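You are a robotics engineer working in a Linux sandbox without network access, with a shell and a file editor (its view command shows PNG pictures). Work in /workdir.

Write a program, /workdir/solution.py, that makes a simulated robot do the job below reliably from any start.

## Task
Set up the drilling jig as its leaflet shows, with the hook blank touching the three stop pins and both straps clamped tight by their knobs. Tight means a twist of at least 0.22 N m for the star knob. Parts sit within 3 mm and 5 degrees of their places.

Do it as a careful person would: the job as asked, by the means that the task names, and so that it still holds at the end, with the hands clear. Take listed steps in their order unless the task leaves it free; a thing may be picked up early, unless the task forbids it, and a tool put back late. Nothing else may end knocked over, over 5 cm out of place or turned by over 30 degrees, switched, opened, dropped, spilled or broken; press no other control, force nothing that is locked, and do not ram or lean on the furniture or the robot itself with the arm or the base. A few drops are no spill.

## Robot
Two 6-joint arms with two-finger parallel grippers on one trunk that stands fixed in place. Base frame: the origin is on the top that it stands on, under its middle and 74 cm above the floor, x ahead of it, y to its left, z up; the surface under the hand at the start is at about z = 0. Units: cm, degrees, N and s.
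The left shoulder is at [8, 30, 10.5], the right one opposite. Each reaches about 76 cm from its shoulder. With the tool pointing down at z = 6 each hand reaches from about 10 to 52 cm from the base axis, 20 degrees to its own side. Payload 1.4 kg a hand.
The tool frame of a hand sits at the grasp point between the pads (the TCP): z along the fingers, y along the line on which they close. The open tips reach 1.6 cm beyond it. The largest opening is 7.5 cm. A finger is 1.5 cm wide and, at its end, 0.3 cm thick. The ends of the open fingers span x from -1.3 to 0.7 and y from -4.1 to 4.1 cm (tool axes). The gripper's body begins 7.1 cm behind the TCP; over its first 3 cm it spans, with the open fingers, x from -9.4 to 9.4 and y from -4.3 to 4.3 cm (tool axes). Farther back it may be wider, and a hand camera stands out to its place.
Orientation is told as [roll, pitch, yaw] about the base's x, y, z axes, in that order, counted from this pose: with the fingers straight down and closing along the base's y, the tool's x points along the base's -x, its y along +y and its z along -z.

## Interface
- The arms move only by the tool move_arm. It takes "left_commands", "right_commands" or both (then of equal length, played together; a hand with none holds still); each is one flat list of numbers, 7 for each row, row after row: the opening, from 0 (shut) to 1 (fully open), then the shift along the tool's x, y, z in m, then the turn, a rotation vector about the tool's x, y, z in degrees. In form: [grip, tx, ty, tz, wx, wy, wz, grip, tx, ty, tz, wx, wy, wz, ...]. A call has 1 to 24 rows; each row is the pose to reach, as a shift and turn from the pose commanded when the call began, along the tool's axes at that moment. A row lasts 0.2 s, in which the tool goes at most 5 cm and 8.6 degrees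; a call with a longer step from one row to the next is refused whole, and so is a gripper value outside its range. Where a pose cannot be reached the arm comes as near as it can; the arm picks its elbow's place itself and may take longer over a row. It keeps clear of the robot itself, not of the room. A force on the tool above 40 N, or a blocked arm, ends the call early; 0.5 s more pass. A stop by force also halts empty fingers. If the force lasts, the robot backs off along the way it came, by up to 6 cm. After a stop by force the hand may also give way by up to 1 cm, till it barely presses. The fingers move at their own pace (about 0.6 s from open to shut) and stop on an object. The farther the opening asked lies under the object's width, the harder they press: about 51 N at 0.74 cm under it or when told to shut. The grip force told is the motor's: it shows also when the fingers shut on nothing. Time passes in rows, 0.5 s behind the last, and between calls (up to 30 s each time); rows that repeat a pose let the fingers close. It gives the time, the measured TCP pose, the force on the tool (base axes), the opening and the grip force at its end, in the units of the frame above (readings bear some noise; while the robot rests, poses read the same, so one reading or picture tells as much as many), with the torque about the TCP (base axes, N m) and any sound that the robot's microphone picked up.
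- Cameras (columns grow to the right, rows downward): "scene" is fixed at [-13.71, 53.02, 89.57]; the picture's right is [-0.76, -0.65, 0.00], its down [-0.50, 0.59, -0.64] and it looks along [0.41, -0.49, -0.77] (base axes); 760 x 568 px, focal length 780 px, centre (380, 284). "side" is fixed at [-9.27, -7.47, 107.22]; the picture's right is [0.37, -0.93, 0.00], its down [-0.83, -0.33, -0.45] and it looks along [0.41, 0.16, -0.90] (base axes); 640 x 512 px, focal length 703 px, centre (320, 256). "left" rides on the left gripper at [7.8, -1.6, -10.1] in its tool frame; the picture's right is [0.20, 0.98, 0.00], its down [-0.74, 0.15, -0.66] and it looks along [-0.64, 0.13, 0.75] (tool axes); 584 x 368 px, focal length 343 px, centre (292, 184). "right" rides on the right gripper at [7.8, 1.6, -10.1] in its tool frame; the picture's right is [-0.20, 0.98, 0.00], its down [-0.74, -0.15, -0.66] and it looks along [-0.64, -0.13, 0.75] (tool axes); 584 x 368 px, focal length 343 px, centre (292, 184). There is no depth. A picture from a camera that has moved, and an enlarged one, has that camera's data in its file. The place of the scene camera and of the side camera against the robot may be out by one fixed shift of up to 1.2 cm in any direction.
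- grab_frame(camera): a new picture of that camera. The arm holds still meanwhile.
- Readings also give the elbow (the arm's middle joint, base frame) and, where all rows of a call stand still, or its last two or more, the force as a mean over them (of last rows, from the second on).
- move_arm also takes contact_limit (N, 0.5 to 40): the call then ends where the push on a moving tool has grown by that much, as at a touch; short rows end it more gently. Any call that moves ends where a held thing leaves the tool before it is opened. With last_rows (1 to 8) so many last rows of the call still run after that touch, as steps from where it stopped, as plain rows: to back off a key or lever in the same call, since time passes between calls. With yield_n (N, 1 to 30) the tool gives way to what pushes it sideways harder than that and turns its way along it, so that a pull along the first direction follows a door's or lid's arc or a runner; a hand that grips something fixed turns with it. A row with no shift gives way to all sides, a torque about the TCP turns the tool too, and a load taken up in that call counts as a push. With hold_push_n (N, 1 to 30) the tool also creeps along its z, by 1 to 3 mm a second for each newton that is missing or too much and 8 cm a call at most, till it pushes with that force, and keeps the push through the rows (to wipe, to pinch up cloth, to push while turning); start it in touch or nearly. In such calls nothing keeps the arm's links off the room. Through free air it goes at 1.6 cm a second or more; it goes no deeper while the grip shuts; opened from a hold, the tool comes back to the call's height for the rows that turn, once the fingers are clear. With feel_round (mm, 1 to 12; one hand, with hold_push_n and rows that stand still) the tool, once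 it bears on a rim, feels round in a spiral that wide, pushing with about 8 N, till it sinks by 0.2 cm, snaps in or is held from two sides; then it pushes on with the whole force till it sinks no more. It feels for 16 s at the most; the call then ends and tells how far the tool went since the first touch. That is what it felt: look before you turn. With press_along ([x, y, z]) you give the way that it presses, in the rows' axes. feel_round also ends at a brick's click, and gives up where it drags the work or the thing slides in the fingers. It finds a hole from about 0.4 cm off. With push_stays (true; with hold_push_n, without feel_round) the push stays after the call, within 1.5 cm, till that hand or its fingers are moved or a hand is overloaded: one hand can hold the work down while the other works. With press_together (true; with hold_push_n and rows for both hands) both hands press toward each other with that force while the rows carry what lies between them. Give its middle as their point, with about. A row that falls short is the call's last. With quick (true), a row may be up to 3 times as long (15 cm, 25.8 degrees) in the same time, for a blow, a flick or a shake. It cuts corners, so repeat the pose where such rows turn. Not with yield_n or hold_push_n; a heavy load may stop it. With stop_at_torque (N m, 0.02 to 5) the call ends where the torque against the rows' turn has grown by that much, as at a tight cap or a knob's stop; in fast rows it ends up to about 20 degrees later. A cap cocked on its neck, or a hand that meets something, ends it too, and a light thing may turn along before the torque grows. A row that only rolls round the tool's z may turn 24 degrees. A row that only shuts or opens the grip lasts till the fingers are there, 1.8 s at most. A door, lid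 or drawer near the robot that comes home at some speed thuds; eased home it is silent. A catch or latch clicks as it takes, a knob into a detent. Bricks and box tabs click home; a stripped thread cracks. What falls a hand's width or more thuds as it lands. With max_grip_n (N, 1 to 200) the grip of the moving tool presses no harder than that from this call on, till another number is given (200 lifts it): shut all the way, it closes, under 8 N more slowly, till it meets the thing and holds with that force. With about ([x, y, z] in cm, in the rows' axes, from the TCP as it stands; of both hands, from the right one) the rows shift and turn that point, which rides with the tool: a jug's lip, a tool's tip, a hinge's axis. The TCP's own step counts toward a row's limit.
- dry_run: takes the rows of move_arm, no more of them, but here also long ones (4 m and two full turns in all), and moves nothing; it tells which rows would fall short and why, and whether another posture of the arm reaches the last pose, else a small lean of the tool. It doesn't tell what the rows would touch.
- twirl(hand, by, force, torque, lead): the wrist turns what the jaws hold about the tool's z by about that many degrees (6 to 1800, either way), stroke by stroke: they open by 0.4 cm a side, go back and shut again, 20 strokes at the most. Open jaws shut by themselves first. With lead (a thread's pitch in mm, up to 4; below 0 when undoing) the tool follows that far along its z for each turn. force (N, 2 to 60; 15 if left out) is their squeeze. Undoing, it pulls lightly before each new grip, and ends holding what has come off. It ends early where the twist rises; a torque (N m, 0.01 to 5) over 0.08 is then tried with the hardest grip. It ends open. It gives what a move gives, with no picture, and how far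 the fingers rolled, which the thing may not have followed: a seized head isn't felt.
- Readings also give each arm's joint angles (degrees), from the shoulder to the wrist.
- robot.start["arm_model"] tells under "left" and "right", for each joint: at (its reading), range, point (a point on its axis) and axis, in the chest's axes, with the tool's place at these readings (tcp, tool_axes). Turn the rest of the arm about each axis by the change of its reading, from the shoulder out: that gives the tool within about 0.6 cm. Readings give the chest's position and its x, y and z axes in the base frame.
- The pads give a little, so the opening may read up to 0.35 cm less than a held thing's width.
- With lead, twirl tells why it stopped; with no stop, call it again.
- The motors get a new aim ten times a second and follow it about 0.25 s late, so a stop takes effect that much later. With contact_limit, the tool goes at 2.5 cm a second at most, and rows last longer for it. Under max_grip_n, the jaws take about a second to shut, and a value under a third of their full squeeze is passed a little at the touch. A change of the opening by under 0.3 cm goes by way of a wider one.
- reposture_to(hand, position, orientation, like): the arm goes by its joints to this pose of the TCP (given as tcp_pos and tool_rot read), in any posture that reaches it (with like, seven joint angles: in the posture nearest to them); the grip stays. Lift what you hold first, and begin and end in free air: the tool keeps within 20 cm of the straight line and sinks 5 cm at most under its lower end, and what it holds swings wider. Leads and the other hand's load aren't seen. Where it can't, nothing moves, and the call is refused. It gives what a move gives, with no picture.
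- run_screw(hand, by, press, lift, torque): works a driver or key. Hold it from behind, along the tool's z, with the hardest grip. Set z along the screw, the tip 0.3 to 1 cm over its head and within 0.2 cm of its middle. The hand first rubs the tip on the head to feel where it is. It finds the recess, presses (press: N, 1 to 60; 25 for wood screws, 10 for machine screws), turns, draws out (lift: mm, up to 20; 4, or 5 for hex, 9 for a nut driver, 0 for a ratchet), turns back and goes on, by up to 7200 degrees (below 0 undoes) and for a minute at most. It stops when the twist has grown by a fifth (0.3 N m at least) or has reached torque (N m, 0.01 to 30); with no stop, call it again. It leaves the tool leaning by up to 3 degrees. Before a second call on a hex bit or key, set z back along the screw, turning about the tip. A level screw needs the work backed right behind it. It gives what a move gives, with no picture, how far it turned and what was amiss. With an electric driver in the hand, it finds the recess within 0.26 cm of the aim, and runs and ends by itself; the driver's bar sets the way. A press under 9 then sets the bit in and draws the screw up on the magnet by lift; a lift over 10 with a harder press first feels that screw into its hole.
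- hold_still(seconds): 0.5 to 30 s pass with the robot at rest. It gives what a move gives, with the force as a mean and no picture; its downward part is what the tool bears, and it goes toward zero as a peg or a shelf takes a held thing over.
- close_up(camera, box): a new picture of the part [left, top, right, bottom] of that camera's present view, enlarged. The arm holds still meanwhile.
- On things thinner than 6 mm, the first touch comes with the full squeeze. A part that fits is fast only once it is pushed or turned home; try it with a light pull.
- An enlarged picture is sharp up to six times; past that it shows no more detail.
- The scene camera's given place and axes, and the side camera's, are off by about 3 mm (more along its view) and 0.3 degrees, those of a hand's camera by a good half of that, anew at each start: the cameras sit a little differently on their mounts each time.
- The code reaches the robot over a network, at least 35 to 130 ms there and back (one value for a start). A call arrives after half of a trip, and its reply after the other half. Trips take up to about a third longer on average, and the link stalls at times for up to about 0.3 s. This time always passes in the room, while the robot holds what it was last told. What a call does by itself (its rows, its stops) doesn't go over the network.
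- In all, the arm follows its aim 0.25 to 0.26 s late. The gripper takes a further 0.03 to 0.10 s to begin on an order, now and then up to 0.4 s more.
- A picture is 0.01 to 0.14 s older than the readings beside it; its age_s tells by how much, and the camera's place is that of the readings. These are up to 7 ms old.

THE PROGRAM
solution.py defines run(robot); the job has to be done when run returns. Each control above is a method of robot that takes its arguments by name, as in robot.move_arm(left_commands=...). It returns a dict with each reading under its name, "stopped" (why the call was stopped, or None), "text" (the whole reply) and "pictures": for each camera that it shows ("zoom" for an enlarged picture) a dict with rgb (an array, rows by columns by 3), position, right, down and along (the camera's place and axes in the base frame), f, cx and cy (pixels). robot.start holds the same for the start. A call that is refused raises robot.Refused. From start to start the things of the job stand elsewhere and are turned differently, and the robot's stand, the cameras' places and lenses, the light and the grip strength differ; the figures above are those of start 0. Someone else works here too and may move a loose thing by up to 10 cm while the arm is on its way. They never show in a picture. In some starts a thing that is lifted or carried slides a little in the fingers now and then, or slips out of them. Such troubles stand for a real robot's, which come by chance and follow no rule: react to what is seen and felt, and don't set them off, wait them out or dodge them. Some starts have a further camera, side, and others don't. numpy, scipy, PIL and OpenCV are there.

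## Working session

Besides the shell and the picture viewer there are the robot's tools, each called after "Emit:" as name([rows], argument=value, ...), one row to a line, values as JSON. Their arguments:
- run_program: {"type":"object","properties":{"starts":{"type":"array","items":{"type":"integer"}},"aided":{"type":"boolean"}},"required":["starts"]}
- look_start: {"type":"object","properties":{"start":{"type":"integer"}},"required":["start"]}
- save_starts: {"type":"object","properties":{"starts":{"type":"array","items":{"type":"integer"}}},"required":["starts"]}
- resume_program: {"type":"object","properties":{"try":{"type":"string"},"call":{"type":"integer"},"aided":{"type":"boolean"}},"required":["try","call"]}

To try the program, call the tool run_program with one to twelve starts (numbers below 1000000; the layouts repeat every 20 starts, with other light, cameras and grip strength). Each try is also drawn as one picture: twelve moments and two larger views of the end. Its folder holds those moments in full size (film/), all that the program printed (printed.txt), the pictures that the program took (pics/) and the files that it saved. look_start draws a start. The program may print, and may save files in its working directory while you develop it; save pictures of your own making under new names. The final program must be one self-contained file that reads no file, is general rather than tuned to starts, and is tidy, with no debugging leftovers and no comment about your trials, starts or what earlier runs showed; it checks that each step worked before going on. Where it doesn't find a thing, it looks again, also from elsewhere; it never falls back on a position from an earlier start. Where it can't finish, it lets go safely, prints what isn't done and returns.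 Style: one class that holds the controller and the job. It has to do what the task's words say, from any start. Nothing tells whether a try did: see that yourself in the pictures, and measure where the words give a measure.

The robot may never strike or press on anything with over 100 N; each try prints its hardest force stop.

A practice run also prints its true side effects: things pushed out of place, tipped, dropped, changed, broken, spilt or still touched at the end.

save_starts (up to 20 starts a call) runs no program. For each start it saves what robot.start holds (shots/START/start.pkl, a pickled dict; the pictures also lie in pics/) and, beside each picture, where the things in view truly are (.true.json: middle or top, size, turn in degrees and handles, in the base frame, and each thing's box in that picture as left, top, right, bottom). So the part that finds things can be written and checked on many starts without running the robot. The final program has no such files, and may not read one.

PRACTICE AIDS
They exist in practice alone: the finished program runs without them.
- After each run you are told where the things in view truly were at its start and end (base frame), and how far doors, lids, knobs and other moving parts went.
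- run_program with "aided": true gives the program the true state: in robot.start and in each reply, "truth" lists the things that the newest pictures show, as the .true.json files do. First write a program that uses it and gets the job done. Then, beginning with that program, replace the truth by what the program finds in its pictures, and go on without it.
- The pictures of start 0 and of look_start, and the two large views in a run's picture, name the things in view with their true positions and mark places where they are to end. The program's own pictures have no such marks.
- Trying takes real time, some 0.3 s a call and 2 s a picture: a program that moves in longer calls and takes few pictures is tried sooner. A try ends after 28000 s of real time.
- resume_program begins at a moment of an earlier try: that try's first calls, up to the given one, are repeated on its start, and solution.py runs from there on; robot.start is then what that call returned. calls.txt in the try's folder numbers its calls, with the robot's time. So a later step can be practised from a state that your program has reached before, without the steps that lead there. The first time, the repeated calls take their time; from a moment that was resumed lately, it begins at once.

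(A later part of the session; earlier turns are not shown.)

```bash
cd /workdir && cat src/d_job.py
```

```text
# ---------------------------------------------------------------- the job

# How each part is held: its width between the pads, how high the fingertips stay over its underside,
# the hand's yaws on it and offsets along it, the turn after which it looks the same, how far it is
# lifted straight, and how deep it goes into (or over) what takes it.
GRIPS = {
    "pin": Record(width=1.0, tip=2.55, yaws=[0], offsets=[0], period=15, rise=1.7, depth=1.5),
    "blank": Record(width=5.5, tip=0.45, yaws=[90], offsets=[0, 1.5, -1.5], period=180, rise=0.3, depth=0.0),
    "template": Record(width=5.8, tip=0.04, yaws=[90, -90], offsets=[0, 1.5, -1.5], period=360, rise=0.5, depth=1.1),
    "small bush": Record(width=1.76, tip=0.8, yaws=[0], offsets=[0], period=15, rise=0.3, depth=0.6),
    "large bush": Record(width=2.26, tip=0.8, yaws=[0], offsets=[0], period=15, rise=0.3, depth=0.6),
    "block": Record(width=5.08, tip=0.8, yaws=[0], offsets=[0, 1], period=180, rise=0.3, depth=0.75),
    "strap": Record(width=2.2, tip=0.1, yaws=[0], offsets=[0, 1.2, 2.4], period=180, rise=0.5, depth=2.3),
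    "knob": Record(width=3.2, tip=1.05, yaws=[0], offsets=[0], period=60, rise=1.8, depth=1.3),
}
PINCH = np.array([-0.1, 0.0, 0.9])
FULL_OPENING = 7.5
SEARCH = [(0, 0), (0, 0), (0.13, 0), (-0.13, 0), (0, 0.13), (0, -0.13), (0.15, 0.15), (-0.15, -0.15), (0.15, -0.15), (-0.15, 0.15)]


class Trouble(Exception):
    """A step did not go as planned."""


class JigJob:
    """Controls both arms and sets up the jig. Places are told in the base frame, anchored on the plate."""

    def __init__(self, robot):
        self.robot, self.shapes = robot, part_shapes()
        self.skins = {kind: np.vstack([skin_of(corners, 0.7) for corners in shape.corners])
                      for kind, shape in self.shapes.items()}
        self.fingers = {side: finger_shape(side) for side in (-1, 1)}
        self.finger_skins = {side: np.vstack([skin_of(corners, spacing) for corners, spacing
                                              in zip(shape.corners, (0.45, 0.8, 1.8, 1.8))])
                             for side, shape in self.fingers.items()}
        self.arms = [self.new_arm("left", -1), self.new_arm("right", 1)]
        self.things, self.fixtures = [], []
        self.note(robot.start)
        for arm in self.arms:
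            arm.aim, arm.opening = arm.posture, min(arm.width, FULL_OPENING)

    @staticmethod
    def new_arm(hand, side):
        palm = palm_shape(side)
        return Record(hand=hand, side=side, mount=camera_mount(side), palm=palm, posture=None, held=None, parked=False,
                      palm_skin=np.vstack([skin_of(corners, 1.5) for corners in palm.corners]),
                      error=np.zeros(len(ERROR_SIZES)), doubt=np.diag(ERROR_SIZES ** 2))

    def other(self, arm):
        return self.arms[arm is self.arms[0]]

    # ------------------------------------------------------------ where the hands are

    def note(self, reply):
        """Takes in the readings of a reply."""
        for arm in self.arms:
            turned = Rotation.from_euler("xyz", reply[arm.hand + "_tool_rot"], degrees=True).as_matrix()
            posture = posture_for(arm.hand, pose(reply[arm.hand + "_tcp_pos"], turned @ FINGERS_DOWN))
            if arm.posture is not None:
                self.forget_play(arm, np.exp(-np.abs(posture - arm.posture) / 3))
            arm.posture, arm.width = posture, reply[arm.hand + "_grip_width"]
            arm.force, arm.torque = (np.array(reply[f"{arm.hand}_wrist_{name}"]) for name in ("force", "torque"))

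    @staticmethod
    def forget_play(arm, kept):
        kept = np.r_[np.ones(len(ERROR_SIZES) - 6), np.broadcast_to(kept, 6)]
        arm.error = arm.error * kept
        arm.doubt = arm.doubt * np.outer(kept, kept) + np.diag((1 - kept ** 2) * ERROR_SIZES ** 2)

    @staticmethod
    def tool(arm, posture=None):
        """Where the tool truly is, in the present posture or another."""
        chain = linkage(arm.hand, arm.posture if posture is None else posture)
        return nudged(chain.tool, error_effects(chain) @ arm.error)

    def posture_at(self, arm, tool, rounds=2):
        """The posture that truly puts the tool there, or None."""
        reading, posture = tool, posture_for(arm.hand, tool)
        for _ in range(rounds):
            if posture is None:
                break
            reading = nudged(reading, step_between(self.tool(arm, posture), tool))
            posture = posture_for(arm.hand, reading)
        return posture

    def posture_near(self, arm, tool):
        """Like posture_at, but the tool leans outward as far as its reach calls for."""
        side = unit(cross(Z, tool[:3, 3] - ARM_FOOT[arm.hand]))
        for lean in range(50):
            posture = self.posture_at(arm, nudged(tool, np.r_[0, 0, 0, -lean * side]))
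            if slack_of(posture) > 0.7:
                return posture
        return None

    # ------------------------------------------------------------ moving

    def send(self, arm, postures, opening=None, **options):
        """Plays the postures as rows. Returns the reply of the last call."""
        arm.opening = arm.opening if opening is None else float(np.clip(opening, 0, FULL_OPENING))
        arm.parked = False
        for first in range(0, len(postures), 24):
            back, rows = inverse(linkage(arm.hand, arm.aim).tool), []
            for posture in postures[first:first + 24]:
                step = back @ linkage(arm.hand, posture).tool
                rows += [arm.opening / FULL_OPENING, *step[:3, 3] / 100, *turn_vector(step)]
            reply = self.robot.move_arm(**{arm.hand + "_commands": [float(value) for value in rows]}, **options)
            self.note(reply)
            arm.aim = arm.posture if reply["stopped"] else posture
            if reply["stopped"]:
                break
        return reply

    def rows_along(self, arm, knots, pace):
        """Postures through the knots, about pace cm apart, eased at both ends."""
        knots = np.array(knots)
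        tools = [linkage(arm.hand, knot).tool for knot in knots]
        steps = np.array([step_between(a, b) for a, b in zip(tools[:-1], tools[1:])])
        lengths = np.max([np.linalg.norm(steps[:, :3], axis=1), np.linalg.norm(steps[:, 3:], axis=1) / 1.9,
                          np.abs(np.diff(knots, axis=0)) @ (0.6, 0.3, 0.2, 0.1, 0.1, 0.1)], axis=0)
        marks = np.r_[0, np.cumsum(lengths + 1e-6)]
        count = int(marks[-1] / pace * 1.3) + 1
        share = np.arange(1, count + 1) / count
        share -= 0.3 * np.sin(2 * np.pi * share) / (2 * np.pi)
        return list(np.array([np.interp(share * marks[-1], marks, column) for column in knots.T]).T)

    def follow(self, arm, legs, opening=None, pace=3.2, free=True, **options):
        """Moves along legs of knots, with each joint's aim leading by its friction.

        In free air the joints rest within their friction of the aim, which keeps the aim known.
        """
        rows, last = [], arm.posture
        for knots in legs:
            knots = np.array([last] + list(knots))
            leads = [friction_of(b) * np.clip((b - a) / 0.15, -1, 1) for a, b in zip(knots[:-1], knots[1:])]
            rows += self.rows_along(arm, knots + np.array(leads[:1] + leads), pace)
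            last = knots[-1]
        reply = self.send(arm, [np.clip(row, JOINT_LOW, JOINT_HIGH) for row in rows], opening, **options)
        if free and not reply["stopped"]:
            band = friction_of(arm.posture) * 1.2
            arm.aim = arm.posture + np.clip(arm.aim - arm.posture, -band, band)
        return reply

    def urge(self, arm, step, rows=2):
        """Moves the aim on by a step of the tool, adding to whatever push there is."""
        posture = self.posture_near(arm, nudged(self.tool(arm), np.r_[step, np.zeros(6 - len(step))]))
        if posture is None:
            raise Trouble("a pose is out of reach")
        return self.send(arm, [arm.aim + (posture - arm.posture) * (row + 1) / rows for row in range(rows)])

    def line(self, arm, start, end):
        """Knots on the straight way between two poses of the tool, or None."""
        step = step_between(start, end)
        count = int(np.linalg.norm(step[:3]) / 1.5) + 1
        knots = [self.posture_near(arm, nudged(start, step * (index + 1) / count)) for index in range(count)]
        return None if any(knot is None for knot in knots) else knots

    def shift(self, arm, tool, opening=None, pace=1.2, **options):
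        """Moves the tool straight to a pose near by."""
        knots = self.line(arm, self.tool(arm), tool)
        if knots is None:
            raise Trouble("a pose is out of reach")
        return self.follow(arm, [knots], opening, pace, **options)

    def settle(self, arm, tool, tolerance=0.05, height=0.12, tries=6):
        """Corrects the tool's pose till it rests within the tolerance, across, of the one asked."""
        for _ in range(tries):
            miss = step_between(self.tool(arm), tool)
            if np.linalg.norm(miss[:2]) < tolerance and abs(miss[2]) < height and np.linalg.norm(miss[3:]) < 0.7:
                return
            self.shift(arm, tool)

    def obstacles(self, *spared):
        held = [arm.held for arm in self.arms]
        return obstacles_of([thing for thing in self.fixtures + self.things
                             if not any(thing is other for other in (*spared, *held))])

    def hand_points(self, arm, opening, load=None):
        """Points all over the hand and its load, in the tool's frame."""
        points = [arm.palm_skin] + [skin + Y * side * opening / 2 for side, skin in self.finger_skins.items()]
        return np.vstack(points + ([carry(load.hold, self.skins[load.kind])] if load else []))

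    def gap(self, arm, posture, points, obstacles):
        """The least distance of the hand and the arm from everything else in this posture."""
        chain = linkage(arm.hand, posture)
        tool = nudged(chain.tool, error_effects(chain) @ arm.error)
        balls, radii = arm_balls(chain)
        balls, points = balls + tool[:3, 3] - chain.tool[:3, 3], carry(tool, points)
        others, sizes = arm_balls(linkage(self.other(arm).hand, self.other(arm).rest))
        others, sizes = np.vstack([others, balls[:10]]), np.r_[sizes + 2, radii[:10]]
        to_hand = np.linalg.norm(points[::5, None] - others, axis=2) - sizes
        to_arm = np.linalg.norm(balls[10:, None] - others[:-10], axis=2) - sizes[:-10] - radii[10:, None]
        return min(gap_to(obstacles, points), gap_to(obstacles, balls[6:], radii[6:] + 0.5), to_hand.min(), to_arm.min())

    def travel(self, arm, goal, opening=None):
        """Takes the tool up, across and down to a pose, by the lowest way that is clear."""
        start, obstacles = self.tool(arm), self.obstacles()
        points = self.hand_points(arm, max(arm.width, opening or 0), arm.held)
        best = Record(gap=-9)
        for height in (0, 6, 8, 10, 12, 14, 16, 19):
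            tops = [lifted(end, max(0, height - end[2, 3])) for end in (start, goal)]
            up, down = self.line(arm, start, tops[0]), self.line(arm, tops[1], goal)
            over = self.posture_near(arm, tops[1])
            if up is None or down is None or over is None:
                continue
            drawn_in = [np.r_[end[0], arm.rest[1:5], end[5]] for end in (up[-1], over)]
            for across in ([over], drawn_in + [over]):
                way = up[-1:] + self.rows_along(arm, up[-1:] + across, 1.8)
                gap = min(self.gap(arm, posture, points, obstacles) for posture in way)
                gap -= 0.5 * (len(across) > 1 and height < 12)
                if gap > best.gap + 0.1:
                    best = Record(gap=gap, legs=[up, across, down])
                if best.gap > 1.3:
                    break
            if best.gap > 1.3:
                break
        if best.gap < 0.3:
            raise Trouble("there is no clear way for the arm")
        if self.follow(arm, best.legs, opening)["stopped"] and not arm.held:
            raise Trouble("the arm was stopped on its way")

    def park(self, arm):
        if not arm.parked:
            self.travel(arm, self.tool(arm, arm.rest))
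            arm.parked = True

    def choose_rests(self):
        """Gives each arm a drawn-in posture, swung as far out of the way as the room allows."""
        obstacles = self.obstacles()
        for arm in self.arms:
            folded = posture_for(arm.hand, lifted(pose(ARM_FOOT[arm.hand] + 22 * X), 4) @ tool_pose(0))
            for swing in range(60, -1, -5):
                arm.rest = np.r_[-arm.side * swing, folded[1:]]
                balls, radii = arm_balls(linkage(arm.hand, arm.rest))
                if gap_to(obstacles, balls[6:], radii[6:], 6) >= 5:
                    break

    # ------------------------------------------------------------ seeing with the hands

    def hand_view(self, arm, box=None):
        if box is None:
            picture = self.robot.grab_frame(camera=arm.hand)["pictures"][arm.hand]
        else:
            picture = self.robot.close_up(camera=arm.hand, box=[int(edge) for edge in box])["pictures"]["zoom"]
        view = view_of(picture)
        self.place_view(arm, view, self.tool(arm))
        return view

    def place_view(self, arm, view, tool):
        body = Record(solids=arm.palm.solids[:1])
        view.tool, view.frame = tool, tool @ arm.mount
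        view.blinds = [(body, tool, 0.1)] + [(shape, tool @ pose(Y * side * arm.width / 2), 0.1)
                                            for side, shape in self.fingers.items()]

    def calibrate_camera(self, arm):
        """Finds how the hand's camera sits on its mount from the open fingers in its picture."""
        view = self.hand_view(arm)
        view.frame, view.blinds = arm.mount, []
        fingers = [Record(shape=shape, frame=pose(Y * side * arm.width / 2)) for side, shape in self.fingers.items()]
        result = fit(view, fingers, [], {}, (arm.mount, arm.mount, spread(0.13, 0.2)), (6, 4, 2.5, 1.5, 1, 0.8))
        if result.total > 0.5:
            arm.mount = view.frame

    def look(self, arm, loose=(), view=None):
        """Fits a picture of the hand's camera to the known things, and learns where the hand truly is.

        loose lists (thing, information) for things whose poses are fitted along. Each thing is left
        with the support it found. Returns the view, whose tool is the hand's true pose.
        """
        view = view or self.hand_view(arm)
        expected, effects = self.tool(arm), error_effects(linkage(arm.hand, arm.posture))
        doubt = effects @ arm.doubt @ effects.T + np.linalg.inv(spread(0.02, 0.08))
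        things = [thing for thing in self.things if thing is not arm.held]
        frames = [thing.frame for thing in things]
        priors = {0: (self.plate.frame, spread((0.06, 0.06, 0.01), (0.01, 0.01, 0.15)))}
        priors.update({number: (thing.frame, information) for number, thing in enumerate(things)
                       for other, information in loose if thing is other})

        def begin_at(tool):
            self.place_view(arm, view, tool)
            if arm.held:
                view.blinds.append((arm.held.shape, tool @ arm.held.hold, 0.12))
            for thing, frame in zip(things, frames):
                thing.frame = frame

        def attempt(tool, widths):
            begin_at(tool)
            result = fit(view, things, things, priors, (tool, expected, np.linalg.inv(doubt)), widths)
            result.frames, result.merit = [thing.frame for thing in things], result.total - result.cost / 300
            return result

        unsure = np.sqrt(np.trace(doubt[3:, 3:])) > 1.0
        results = [attempt(expected, (4, 2, 1.2, 0.8))]
        if unsure or results[0].merit < 0.45:
            begin_at(expected)
            results += [attempt(frame @ inverse(arm.mount), (6, 3, 1.5, 0.8))
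                        for frame in camera_guesses(view, things, 60 if unsure else 21)]
        result = max(results, key=lambda result: result.merit)
        view.sure = result.merit > 0.3 and result.amount.sum() > 25
        for number, thing in enumerate(things):
            thing.frame = result.frames[number] if view.sure else frames[number]
            thing.support, thing.shown = result.share[number] * view.sure, result.amount[number]
        if view.sure:
            gain = arm.doubt @ effects.T @ np.linalg.inv(doubt)
            arm.error = arm.error + gain @ step_between(expected, result.pivot)
            arm.doubt = arm.doubt - gain @ (doubt - result.covariance[:6, :6]) @ gain.T
        self.place_view(arm, view, result.pivot if view.sure else expected)
        view.result = result
        return view
```

```bash
cd /workdir && cat src/e_plan.py src/f_handle.py
```

```text
    # ------------------------------------------------------------ choosing hand and grasp

    @staticmethod
    def grasps(kind):
        """The ways to hold a part, as poses of the tool on it, the plainest first."""
        grip, found = GRIPS[kind], []
        for lean in (0, 7, 13, 19, 25, 30, -10):
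            height = grip.tip + 0.66 * np.cos(np.radians(lean)) + 0.66 * abs(np.sin(np.radians(lean)))
            for yaw in grip.yaws:
                for offset in grip.offsets:
                    tool = flat_pose(0, 0, height, yaw) @ pose(-offset * X) @ tool_pose(0, lean) @ pose(-PINCH)
                    found.append(Record(tool=tool, lean=lean, cost=(lean / 11) ** 2 + abs(offset) * 0.5))
        return sorted(found, key=lambda grasp: grasp.cost)

    def stance(self, arm, kind, frame, grasp, rise, obstacles, period, rolls=(0,)):
        """The best way for the arm to hold a part at frame with this grasp, or None.

        Its tool is the tool's pose told from frame, its spin the turn of the part that it goes with.
        """
        options, found = [], []
        for spin in range(0, 360, period):
            for roll in rolls:
                tool = flat_pose(0, 0, 0, spin) @ grasp.tool @ pose(PINCH + Z * -abs(roll) / 25, turn(X * roll)) @ pose(-PINCH)
                high = self.posture_at(arm, lifted(frame @ tool, rise + 0.5), 1)
                low = self.posture_at(arm, lifted(frame @ tool, 0.3), 1) if slack_of(high) > 1.5 else None
                slack = min(slack_of(low), slack_of(high))
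                if slack > 1.5:
                    cost = max(0, 6 - slack) * 0.4 + (low[5] / 80) ** 2 + abs(low[4]) / 30 + abs(roll) / 3
                    options.append(Record(cost=cost, tool=tool, spin=spin, posture=low))
        points = self.hand_points(arm, GRIPS[kind].width + 1.4)
        for option in sorted(options, key=lambda option: option.cost):
            if found and option.cost > min(other.cost for other in found):
                break
            gap = self.gap(arm, option.posture, points, obstacles)
            if gap > 0.12:
                option.cost += max(0, 0.7 - gap) * 4
                found.append(option)
        return min(found, key=lambda option: option.cost, default=None)

    def best_leg(self, thing, start, end, final, known):
        """The cheapest single carry of the thing from start to end, or None. known keeps stances found."""
        grip, obstacles, best = GRIPS[thing.kind], known.setdefault("obstacles", self.obstacles(thing)), None
        for number, grasp in enumerate(self.grasps(thing.kind)):
            if best and grasp.cost > best.cost or (final and thing.kind == "knob" and grasp.lean):
                break
            for arm in self.arms:
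                keys = [(arm.hand, number, frame.tobytes(), role) for frame, role in ((start, "pick"), (end, "put"))]
                if keys[0] not in known:
                    rolls = (0, 7, -7, 14, -14) if thing.kind == "block" else (0,)
                    known[keys[0]] = self.stance(arm, thing.kind, start, grasp, grip.rise, obstacles, grip.period, rolls)
                if known[keys[0]] and keys[1] not in known:
                    period = 15 if thing.kind == "knob" else grip.period
                    known[keys[1]] = self.stance(arm, thing.kind, end, grasp, grip.depth * final, obstacles, period)
                pick, put = known[keys[0]], known.get(keys[1])
                if pick and put and (best is None or grasp.cost + pick.cost + put.cost < best.cost):
                    best = Record(arm=arm, grasp=grasp, pick=pick, put=put, end=end, final=final,
                                  cost=grasp.cost + pick.cost + put.cost)
        return best

    def free_spots(self, thing, count=5):
        """Poses where the thing can be put down between the arms, clear of all else."""
        obstacles, spots = self.obstacles(thing), []
        body = self.skins[thing.kind] * (1, 1, 0) + Z * 0.6
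        yaws = (0, 45, 90, 135) if GRIPS[thing.kind].period >= 180 else (0,)
        places = sorted(((x, y) for x in range(10, 40, 2) for y in range(-14, 15, 2)),
                        key=lambda place: np.hypot(place[0] - 14, abs(place[1]) + 20))
        for x, y in places:
            if all(np.hypot(x - spot[0, 3], y - spot[1, 3]) > 3.9 for spot in spots):
                for yaw in yaws:
                    frame = self.resting(thing.shape, x, y, yaw)
                    wide = np.vstack([carry(frame, body) + shift * 2.0 for shift in (X, -X, Y, -Y)])
                    if tilt_of(frame) < 0.1 and gap_to(obstacles, wide) > 0.5 and self.edge_distance(frame) > 2:
                        spots.append(frame)
            if len({spot[:2, 3].tobytes() for spot in spots}) >= count:
                break
        return spots

    def edge_distance(self, frame):
        place = carry(inverse(self.board.frame), frame[:3, 3])
        return abs(max(abs(place[0] - 12.25) - 26, abs(place[1]) - 43))

    def resting(self, shape, x, y, yaw):
        """How a part lies at this place: on the board, on the table, or aslant across the board's edge."""
        place = carry(inverse(self.board.frame), (x, y, 0))[:2] - (12.25, 0)
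        axis = np.argmax(np.abs(place) - (26, 43))
        beyond, outward = abs(place[axis]) - (26, 43)[axis], self.board.frame[:3, axis] * np.sign(place[axis])
        corners = np.vstack(shape.corners)
        extent = (corners[corners[:, 2] < 0.2] @ turn(Z * yaw).T @ outward).max()
        if beyond <= 0 or beyond >= extent or extent < 1.5:
            return flat_pose(x, y, BOARD_TOP * (beyond <= 0), yaw)
        slope = np.arcsin(min(BOARD_TOP / (beyond + extent), 0.5))
        return pose((x, y, BOARD_TOP - beyond * np.tan(slope)), turn(cross(Z, outward) * np.degrees(slope)) @ turn(Z * yaw))

    def plan(self, thing, goal):
        """The next carry of the thing: to its goal, or to a spot from where a hand can take it there."""
        known = {}
        best = self.best_leg(thing, thing.frame, goal, True, known)
        least = best.cost if best else np.inf
        for spot in self.free_spots(thing) if least > 7 else []:
            second = self.best_leg(thing, spot, goal, True, known)
            first = second and second.cost + 5 < least and self.best_leg(thing, thing.frame, spot, False, known)
            if first and first.cost + second.cost + 5 < least:
                best, least = first, first.cost + second.cost + 5
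        if best is None:
            raise Trouble(f"no hand can take the {thing.kind} to its place")
        return best

    # ------------------------------------------------------------ the scene

    def lay_out(self, frame):
        """Sets down the board, the plate and the parts that have rests on the board."""
        self.board = Record(kind="board", shape=board_shape(), frame=frame)
        self.plate = Record(kind="plate", shape=plate_shape(), frame=frame)
        pole = new_shape(1)
        add_cylinder(pole, 0, 0, 6, 0, 90, 0)
        self.fixtures = [Record(shape=room_shape(), frame=frame), Record(shape=pole, frame=np.eye(4))]
        self.things = [self.board, self.plate]
        for kind, places, height, yaw in [("pin", PIN_RESTS, BOARD_TOP, 0), ("template", [TEMPLATE_REST], 2.2, 0),
                                          ("strap", STRAP_RESTS, 2.2, 90), ("knob", KNOB_RESTS, 2.0, 0)]:
            for x, y in places:
                self.add_part(kind, frame @ flat_pose(x, y, height, yaw))

    def add_part(self, kind, frame):
        self.things.append(Record(kind=kind, shape=self.shapes[kind], frame=frame, placed=False))
        return self.things[-1]

    def on_plate(self, x, y, z=PLATE_TOP):
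        return self.plate.frame @ flat_pose(x, y, z)

    # ------------------------------------------------------------ handling parts

    def set_opening(self, arm, opening):
        self.send(arm, [arm.aim], opening)

    def relax(self, arm):
        """Takes the aim back to where the arm is, so that it no longer pushes."""
        self.send(arm, [arm.posture])

    def press(self, arm, force, way=-Z, rows=2, **options):
        """Pushes along a way with this force, the rows standing still."""
        along = self.tool(arm)[:3, :3].T @ way
        reply = self.send(arm, [arm.aim] * rows, hold_push_n=force, press_along=[float(value) for value in along], **options)
        arm.aim = arm.posture
        return reply

    def fit_held(self, arm, view, play=1.0):
        """Fits the held part's pose in the hand. It can slide along the pads and pivot between them."""
        thing = arm.held
        lever = np.radians(np.cross(np.eye(3), thing.hold[:3, 3] - PINCH)).T
        carried = np.block([[np.eye(3), lever], [np.zeros((3, 3)), np.eye(3)]])
        doubt = carried @ np.linalg.inv(spread((0.06 * play, 0.05, 0.06 * play), (0.6, 1.2 * play, 0.6))) @ carried.T
        tool, model = view.tool, Record(shape=thing.shape, frame=thing.hold)
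        others = [Record(shape=other.shape, frame=inverse(tool) @ other.frame) for other in self.things if other is not thing]
        self.place_view(arm, view, np.eye(4))
        result = fit(view, [model], others + [model], {0: (thing.hold, np.linalg.inv(doubt))}, None,
                     (3, 1.5, 0.8) if play <= 1 else (8, 5, 3, 1.5, 0.8))
        self.place_view(arm, view, tool)
        return Record(hold=model.frame, support=result.share[0], shown=result.amount[0], cost=result.cost)

    def watch(self, arm, loose=()):
        """Looks at the surroundings and at the part in the hand."""
        view = self.look(arm, loose)
        found = self.fit_held(arm, view)
        arm.held.hold, arm.held.support = found.hold, found.support
        arm.held.frame = view.tool @ found.hold
        return view

    def pick(self, leg, thing):
        arm, grip = leg.arm, GRIPS[thing.kind]
        self.park(self.other(arm))
        over = np.vstack(thing.shape.corners)[:, 2].max() - grip.tip + 0.6
        lying = spread((0.3, 0.3, 0.03), (0.4, 0.4, 4)) if tilt_of(thing.frame) < 3 else spread(0.3, 4)
        self.travel(arm, lifted(thing.frame @ leg.pick.tool, over + 1.5), grip.width + 1.6)
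        self.look(arm, [(thing, lying)])
        self.shift(arm, lifted(thing.frame @ leg.pick.tool, over))
        self.look(arm, [(thing, lying)])
        self.settle(arm, lifted(thing.frame @ leg.pick.tool, over), 0.12, 0.3)
        self.shift(arm, thing.frame @ leg.pick.tool)
        self.look(arm, [(thing, lying)])
        self.settle(arm, thing.frame @ leg.pick.tool, 0.08, 0.1)
        self.set_opening(arm, 0)
        if abs(arm.width - grip.width) > 0.6:
            raise Trouble(f"the fingers did not close on the {thing.kind}")
        view = self.look(arm, [(thing, spread((0.2, 0.2, 0.04), (1.5, 1.5, 3)))])
        thing.frame = thing.frame @ flat_pose(0, 0, 0, leg.pick.spin)
        arm.held, thing.hold = thing, inverse(view.tool) @ thing.frame
        self.shift(arm, lifted(self.tool(arm), grip.rise + 0.8))
        self.forget_play(arm, 0.3)
        self.watch(arm)

    def hover(self, arm, frame, tolerance=0.05):
        """Brings the held part to rest at frame, by eye."""
        for _ in range(4):
            self.watch(arm)
            miss = step_between(arm.held.frame, frame)
            if np.linalg.norm(miss[:2]) < tolerance * 1.3 and abs(miss[2]) < 0.2 and np.linalg.norm(miss[3:]) < 1:
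                return
            self.settle(arm, frame @ inverse(arm.held.hold), tolerance, 0.15)

    def put(self, arm, frame, pace=0.3):
        """Moves the held part straight toward frame, into touch with whatever is in its way."""
        self.shift(arm, frame @ inverse(arm.held.hold), pace=pace, free=False)

    def enter(self, arm, entry):
        """Finds the way of the held part into its hole, or over its peg, which begins at entry."""
        thing = arm.held
        for offset in SEARCH:
            aim = nudged(entry, np.r_[offset, 0, 0, 0, 0])
            self.hover(arm, lifted(aim, 0.22))
            self.put(arm, lifted(aim, -0.42), 0.25)
            for _ in range(5):
                self.watch(arm)
                miss = step_between(thing.frame, aim)
                if miss[2] > 0.22:
                    return
                self.urge(arm, np.r_[miss[:2], -0.07, miss[3:] * 0.7])
            self.shift(arm, lifted(self.tool(arm), 0.45))
        raise Trouble(f"the {thing.kind} does not go in")

    def lower(self, arm, height):
        """Lowers the held part to this height, pressing harder while it stays above it."""
        thing = arm.held
        self.put(arm, lifted(thing.frame, height - 0.12 - thing.frame[2, 3]), 0.4)
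        for _ in range(4):
            self.watch(arm)
            if thing.frame[2, 3] < height + 0.1:
                return
            self.urge(arm, -0.3 * Z)

    def let_go(self, arm, extra=1.2, relax=True):
        thing = arm.held
        thing.frame = self.tool(arm) @ thing.hold
        if relax:
            self.relax(arm)
        self.set_opening(arm, arm.width + extra)
        arm.held = None
        self.forget_play(arm, 0.3)
        self.shift(arm, lifted(self.tool(arm), np.vstack(thing.shape.corners)[:, 2].max() - GRIPS[thing.kind].tip + 1.2))

    def bring(self, thing, goal):
        """Gets the thing into a hand above its goal. Returns that arm and the goal, turned to suit the hand."""
        for _ in range(3):
            leg = self.plan(thing, goal)
            self.pick(leg, thing)
            end = leg.end @ flat_pose(0, 0, 0, leg.put.spin)
            self.travel(leg.arm, lifted(end, GRIPS[thing.kind].depth * leg.final + 1.0) @ inverse(thing.hold))
            if leg.final:
                return leg.arm, end
            self.hover(leg.arm, lifted(end, 0.35), 0.2)
            self.lower(leg.arm, end[2, 3])
            self.let_go(leg.arm)
            self.look(leg.arm, [(thing, spread((0.2, 0.2, 0.03), (0.4, 0.4, 3)))])
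        raise Trouble(f"no hand can take the {thing.kind} to its place")
```

```bash
cd /workdir && ls runs && ls runs/008_start0 | head -20 && cat lay.py dev.py ov.py ovz.py && cat shots/0/pics/000_scene.true.json | head -60
```

```text
002_start0
003_start0
004_start0
005_start0
005_start2
006_start0
006_start3
006_start4
007_start0
008_start0
008_start2
calls.txt
film
film.png
log.pkl
pics
printed.txt
solution.py
import json,pickle,glob,numpy as np
def truth(s):
    out={}
    for f in sorted(glob.glob(f'shots/{s}/pics/*.true.json')):
        for t in json.load(open(f))['things']:
            out[(t['name'],tuple(t['centre']))]=t
    return list(out.values())
if __name__=='__main__':
  for s in range(20):
    T=truth(s); st=pickle.load(open(f'shots/{s}/start.pkl','rb'))
    g=lambda n:[(*t['centre'],t['yaw'],t['tilt']) for t in T if t['name']==n]
    print(s,'plate',[x[:2] for x in g('jig plate')],'blank',g('hook blank'),'sb',[x[:3] for x in g('small drill bush')],'lb',[x[:3] for x in g('large drill bush')],'blk',g('heel block'),'cams',list(st['pictures']),np.round(st['pictures']['scene']['position']),round(st['pictures']['scene']['f']), st['left_tcp_pos'],st['right_tcp_pos'])
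import pickle,sys,time,glob,json,os
from PIL import Image, ImageDraw
def mont(ims,cols,fn,labels=None):
    w=max(i.shape[1] for i in ims); h=max(i.shape[0] for i in ims)
    W=Image.new('RGB',(w*cols,h*((len(ims)+cols-1)//cols))); D=ImageDraw.Draw(W)
    for i,im in enumerate(ims):
        W.paste(Image.fromarray(np.ascontiguousarray(im)),((i%cols)*w,(i//cols)*h))
        if labels: D.text(((i%cols)*w+3,(i//cols)*h+3),str(labels[i]),fill=(255,255,0))
    W.save(fn)
def start(s): return pickle.load(open(f'/workdir/shots/{s}/start.pkl','rb'))
def reading(r,h): return pose(r[h+'_tcp_pos'],Rotation.from_euler('xyz',r[h+'_tool_rot'],degrees=True).as_matrix()@FINGERS_DOWN)
def bright(rgb,s=1,gam=0.7): return cv2.resize((255*(np.asarray(rgb,float)/255)**gam).astype(np.uint8),None,fx=s,fy=s,interpolation=cv2.INTER_CUBIC)
def overlay(view,targets,things,s=2,gam=0.7):
    e=visible_edges(view,targets,things); im=bright(view.rgb,s,gam)
    for (u,v) in (e.pixels+.5)*s-.5: cv2.circle(im,(int(round(u*16)),int(round(v*16))),10,(0,255,0),-1,cv2.LINE_AA,4)
    return im
import glob
exec(''.join(open(f).read() for f in sorted(glob.glob('/workdir/src/*.py'))+['/workdir/dev.py']))
SH=part_shapes(); SH['board']=board_shape(); SH['plate']=plate_shape(); FG={s:finger_shape(s) for s in(-1,1)}
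def picfile(run,n): return sorted((f for f in glob.glob(f'/workdir/runs/{run}/pics/*.png') if not os.path.basename(f).startswith('000_')),key=lambda f:int(os.path.basename(f).split('_')[0]))[n-1]
def load(run,e):
    rgb=np.array(Image.open(picfile(run,e['pic'])).convert('RGB')); F=e['frame']
    v=view_of(dict(rgb=rgb,f=e['f'],cx=e['centre'][0]+.5,cy=e['centre'][1]+.5,position=F[:3,3],right=F[:3,0],down=F[:3,1],along=F[:3,2]))
    if e['hand']: v.tool=e['tool']; v.blinds=[(Record(solids=palm_shape(1).solids[:1]),e['tool'],.1)]+[(FG[s],e['tool']@pose(Y*s*e['width']/2),.1) for s in(-1,1)]
    T=[Record(kind=k,shape=SH[k],frame=e['tool']@hold if held and e['hand'] else f) for k,f,held,hold in e['things']]
    return v,T
if __name__=='__main__':
    run=sys.argv[1]; L=pickle.load(open(f'/workdir/runs/{run}/log.pkl','rb')); ims=[]; lab=[]; raw='raw' in sys.argv
    N=[int(a) for a in sys.argv[2:] if a.isdigit()]; sc=1.5 if len(N)<=4 else 1
    for n in N:
        E=[e for e in L if e['pic']==n]
        if E and not raw: v,T=load(run,E[-1]); ims.append(overlay(v,T,T,sc))
        else: ims.append(bright(np.array(Image.open(picfile(run,n)).convert('RGB')),sc))
        lab.append(n)
    mont(ims,2 if len(N)<=4 else 3,'/workdir/tmp/a.png',lab)
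# zoomed overlays round the held part: ovz.py RUN half n1 n2 ...
import sys
src=open('/workdir/ov.py').read(); exec(src[:src.index("if __name__")])
run=sys.argv[1]; half=int(sys.argv[2]); L=pickle.load(open(f'/workdir/runs/{run}/log.pkl','rb')); ims=[]; lab=[]
N=[int(a) for a in sys.argv[3:] if a.isdigit()]; sc=max(1,int(190/half))
for n in N:
    e=[e for e in L if e['pic']==n][-1]; v,T=load(run,e)
    H=[t for t,x in zip(T,e['things']) if x[2]]; p=H[0].frame[:3,3] if H else carry(e['tool'],(0,0,2))
    c=np.clip(project(v,p[None])[0].astype(int),half,v.size-half)
    for im in (bright(v.rgb,sc),overlay(v,T,T,sc)):
        ims.append(im[(c[1]-half)*sc:(c[1]+half)*sc,(c[0]-half)*sc:(c[0]+half)*sc]); lab.append(n)
mont(ims,4,'/workdir/tmp/a.png',lab)
{"time_s": 0.0, "things": [{"name": "stop pin", "centre": [26.0, 22.5, 3.5], "size": [1.0, 1.0, 4.5], "yaw": -90.0, "tilt": 0, "foot_top_z": [1.2, 5.7]}, {"name": "stop pin", "centre": [26.0, 28.0, 3.5], "size": [1.0, 1.0, 4.5], "yaw": -90.0, "tilt": 0, "foot_top_z": [1.2, 5.7], "box": [252, 435, 264, 455]}, {"name": "stop pin", "centre": [26.0, 33.5, 3.5], "size": [1.0, 1.0, 4.5], "yaw": -90.0, "tilt": 0, "foot_top_z": [1.2, 5.7], "box": [218, 468, 231, 487]}, {"name": "hook blank", "centre": [34.5, 30.5, 2.2], "size": [18.0, 5.5, 1.9], "yaw": -87.0, "tilt": 0, "foot_top_z": [1.2, 3.1], "box": [127, 383, 250, 496]}, {"name": "drilling template", "centre": [44.5, 30.5, 2.5], "size": [17.0, 5.8, 0.6], "yaw": -90.0, "tilt": 0, "foot_top_z": [2.2, 2.8], "box": [78, 332, 197, 439]}, {"name": "small drill bush", "centre": [43.7, -13.4, 2.2], "size": [1.8, 1.8, 1.9], "yaw": -9.0, "tilt": 0, "foot_top_z": [1.2, 3.1], "box": [365, 197, 376, 211]}, {"name": "large drill bush", "centre": [17.8, 5.2, 1.0], "size": [2.3, 2.3, 1.9], "yaw":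 -83.0, "tilt": 0, "foot_top_z": [0.0, 1.9], "box": [418, 364, 436, 383]}, {"name": "heel block", "centre": [46.7, -20.4, 2.5], "size": [5.1, 7.6, 2.5], "yaw": -56.0, "tilt": 0, "foot_top_z": [1.2, 3.7], "box": [360, 154, 410, 190]}, {"name": "clamp strap", "centre": [31.8, -19.5, 2.7], "size": [2.2, 12.0, 1.0], "yaw": 0.0, "tilt": 0, "foot_top_z": [2.2, 3.2], "box": [426, 191, 483, 243]}, {"name": "heel block", "centre": [49.7, -30.7, 2.5], "size": [5.1, 7.6, 2.5], "yaw": -140.0, "tilt": 0, "foot_top_z": [1.2, 3.7], "box": [395, 113, 426, 153]}, {"name": "clamp strap", "centre": [38.6, -19.5, 2.7], "size": [2.2, 12.0, 1.0], "yaw": 0.0, "tilt": 0, "foot_top_z": [2.2, 3.2], "box": [391, 172, 448, 222]}, {"name": "star knob", "centre": [28.5, -31.5, 3.3], "size": [3.8, 3.8, 2.5], "yaw": -90.0, "tilt": 0, "foot_top_z": [2.0, 4.5], "box": [505, 169, 529, 193]}, {"name": "star knob", "centre": [37.5, -31.5, 3.3], "size": [3.8, 3.8, 2.5], "yaw": -90.0, "tilt": 0, "foot_top_z": [2.0, 4.5], "box": [460, 145, 483, 168]}, {"name": "jig plate", "centre": [34.7, 4.0, 4.4], "size": [24.0, 20.5, 6.3], "yaw": -90.0, "tilt": 0, "foot_top_z": [1.2, 7.5], "box": [227, 217, 447, 398]}, {"name": "drilling jig project board", "centre": [47.0, 4.0, 1.4], "size": [86.0, 52.0, 2.7], "yaw": -90.0, "tilt": 0, "foot_top_z": [0.0, 2.7], "box": [0, 66, 579, 568]}, {"name": "drilling jig leaflet", "centre": [63.2, 4.0, 14.5], "size": [42.0, 19.3, 26.5], "yaw": -90.0, "tilt": 0, "foot_top_z": [1.2, 27.7], "box": [7, 0, 340, 275]}]}
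```

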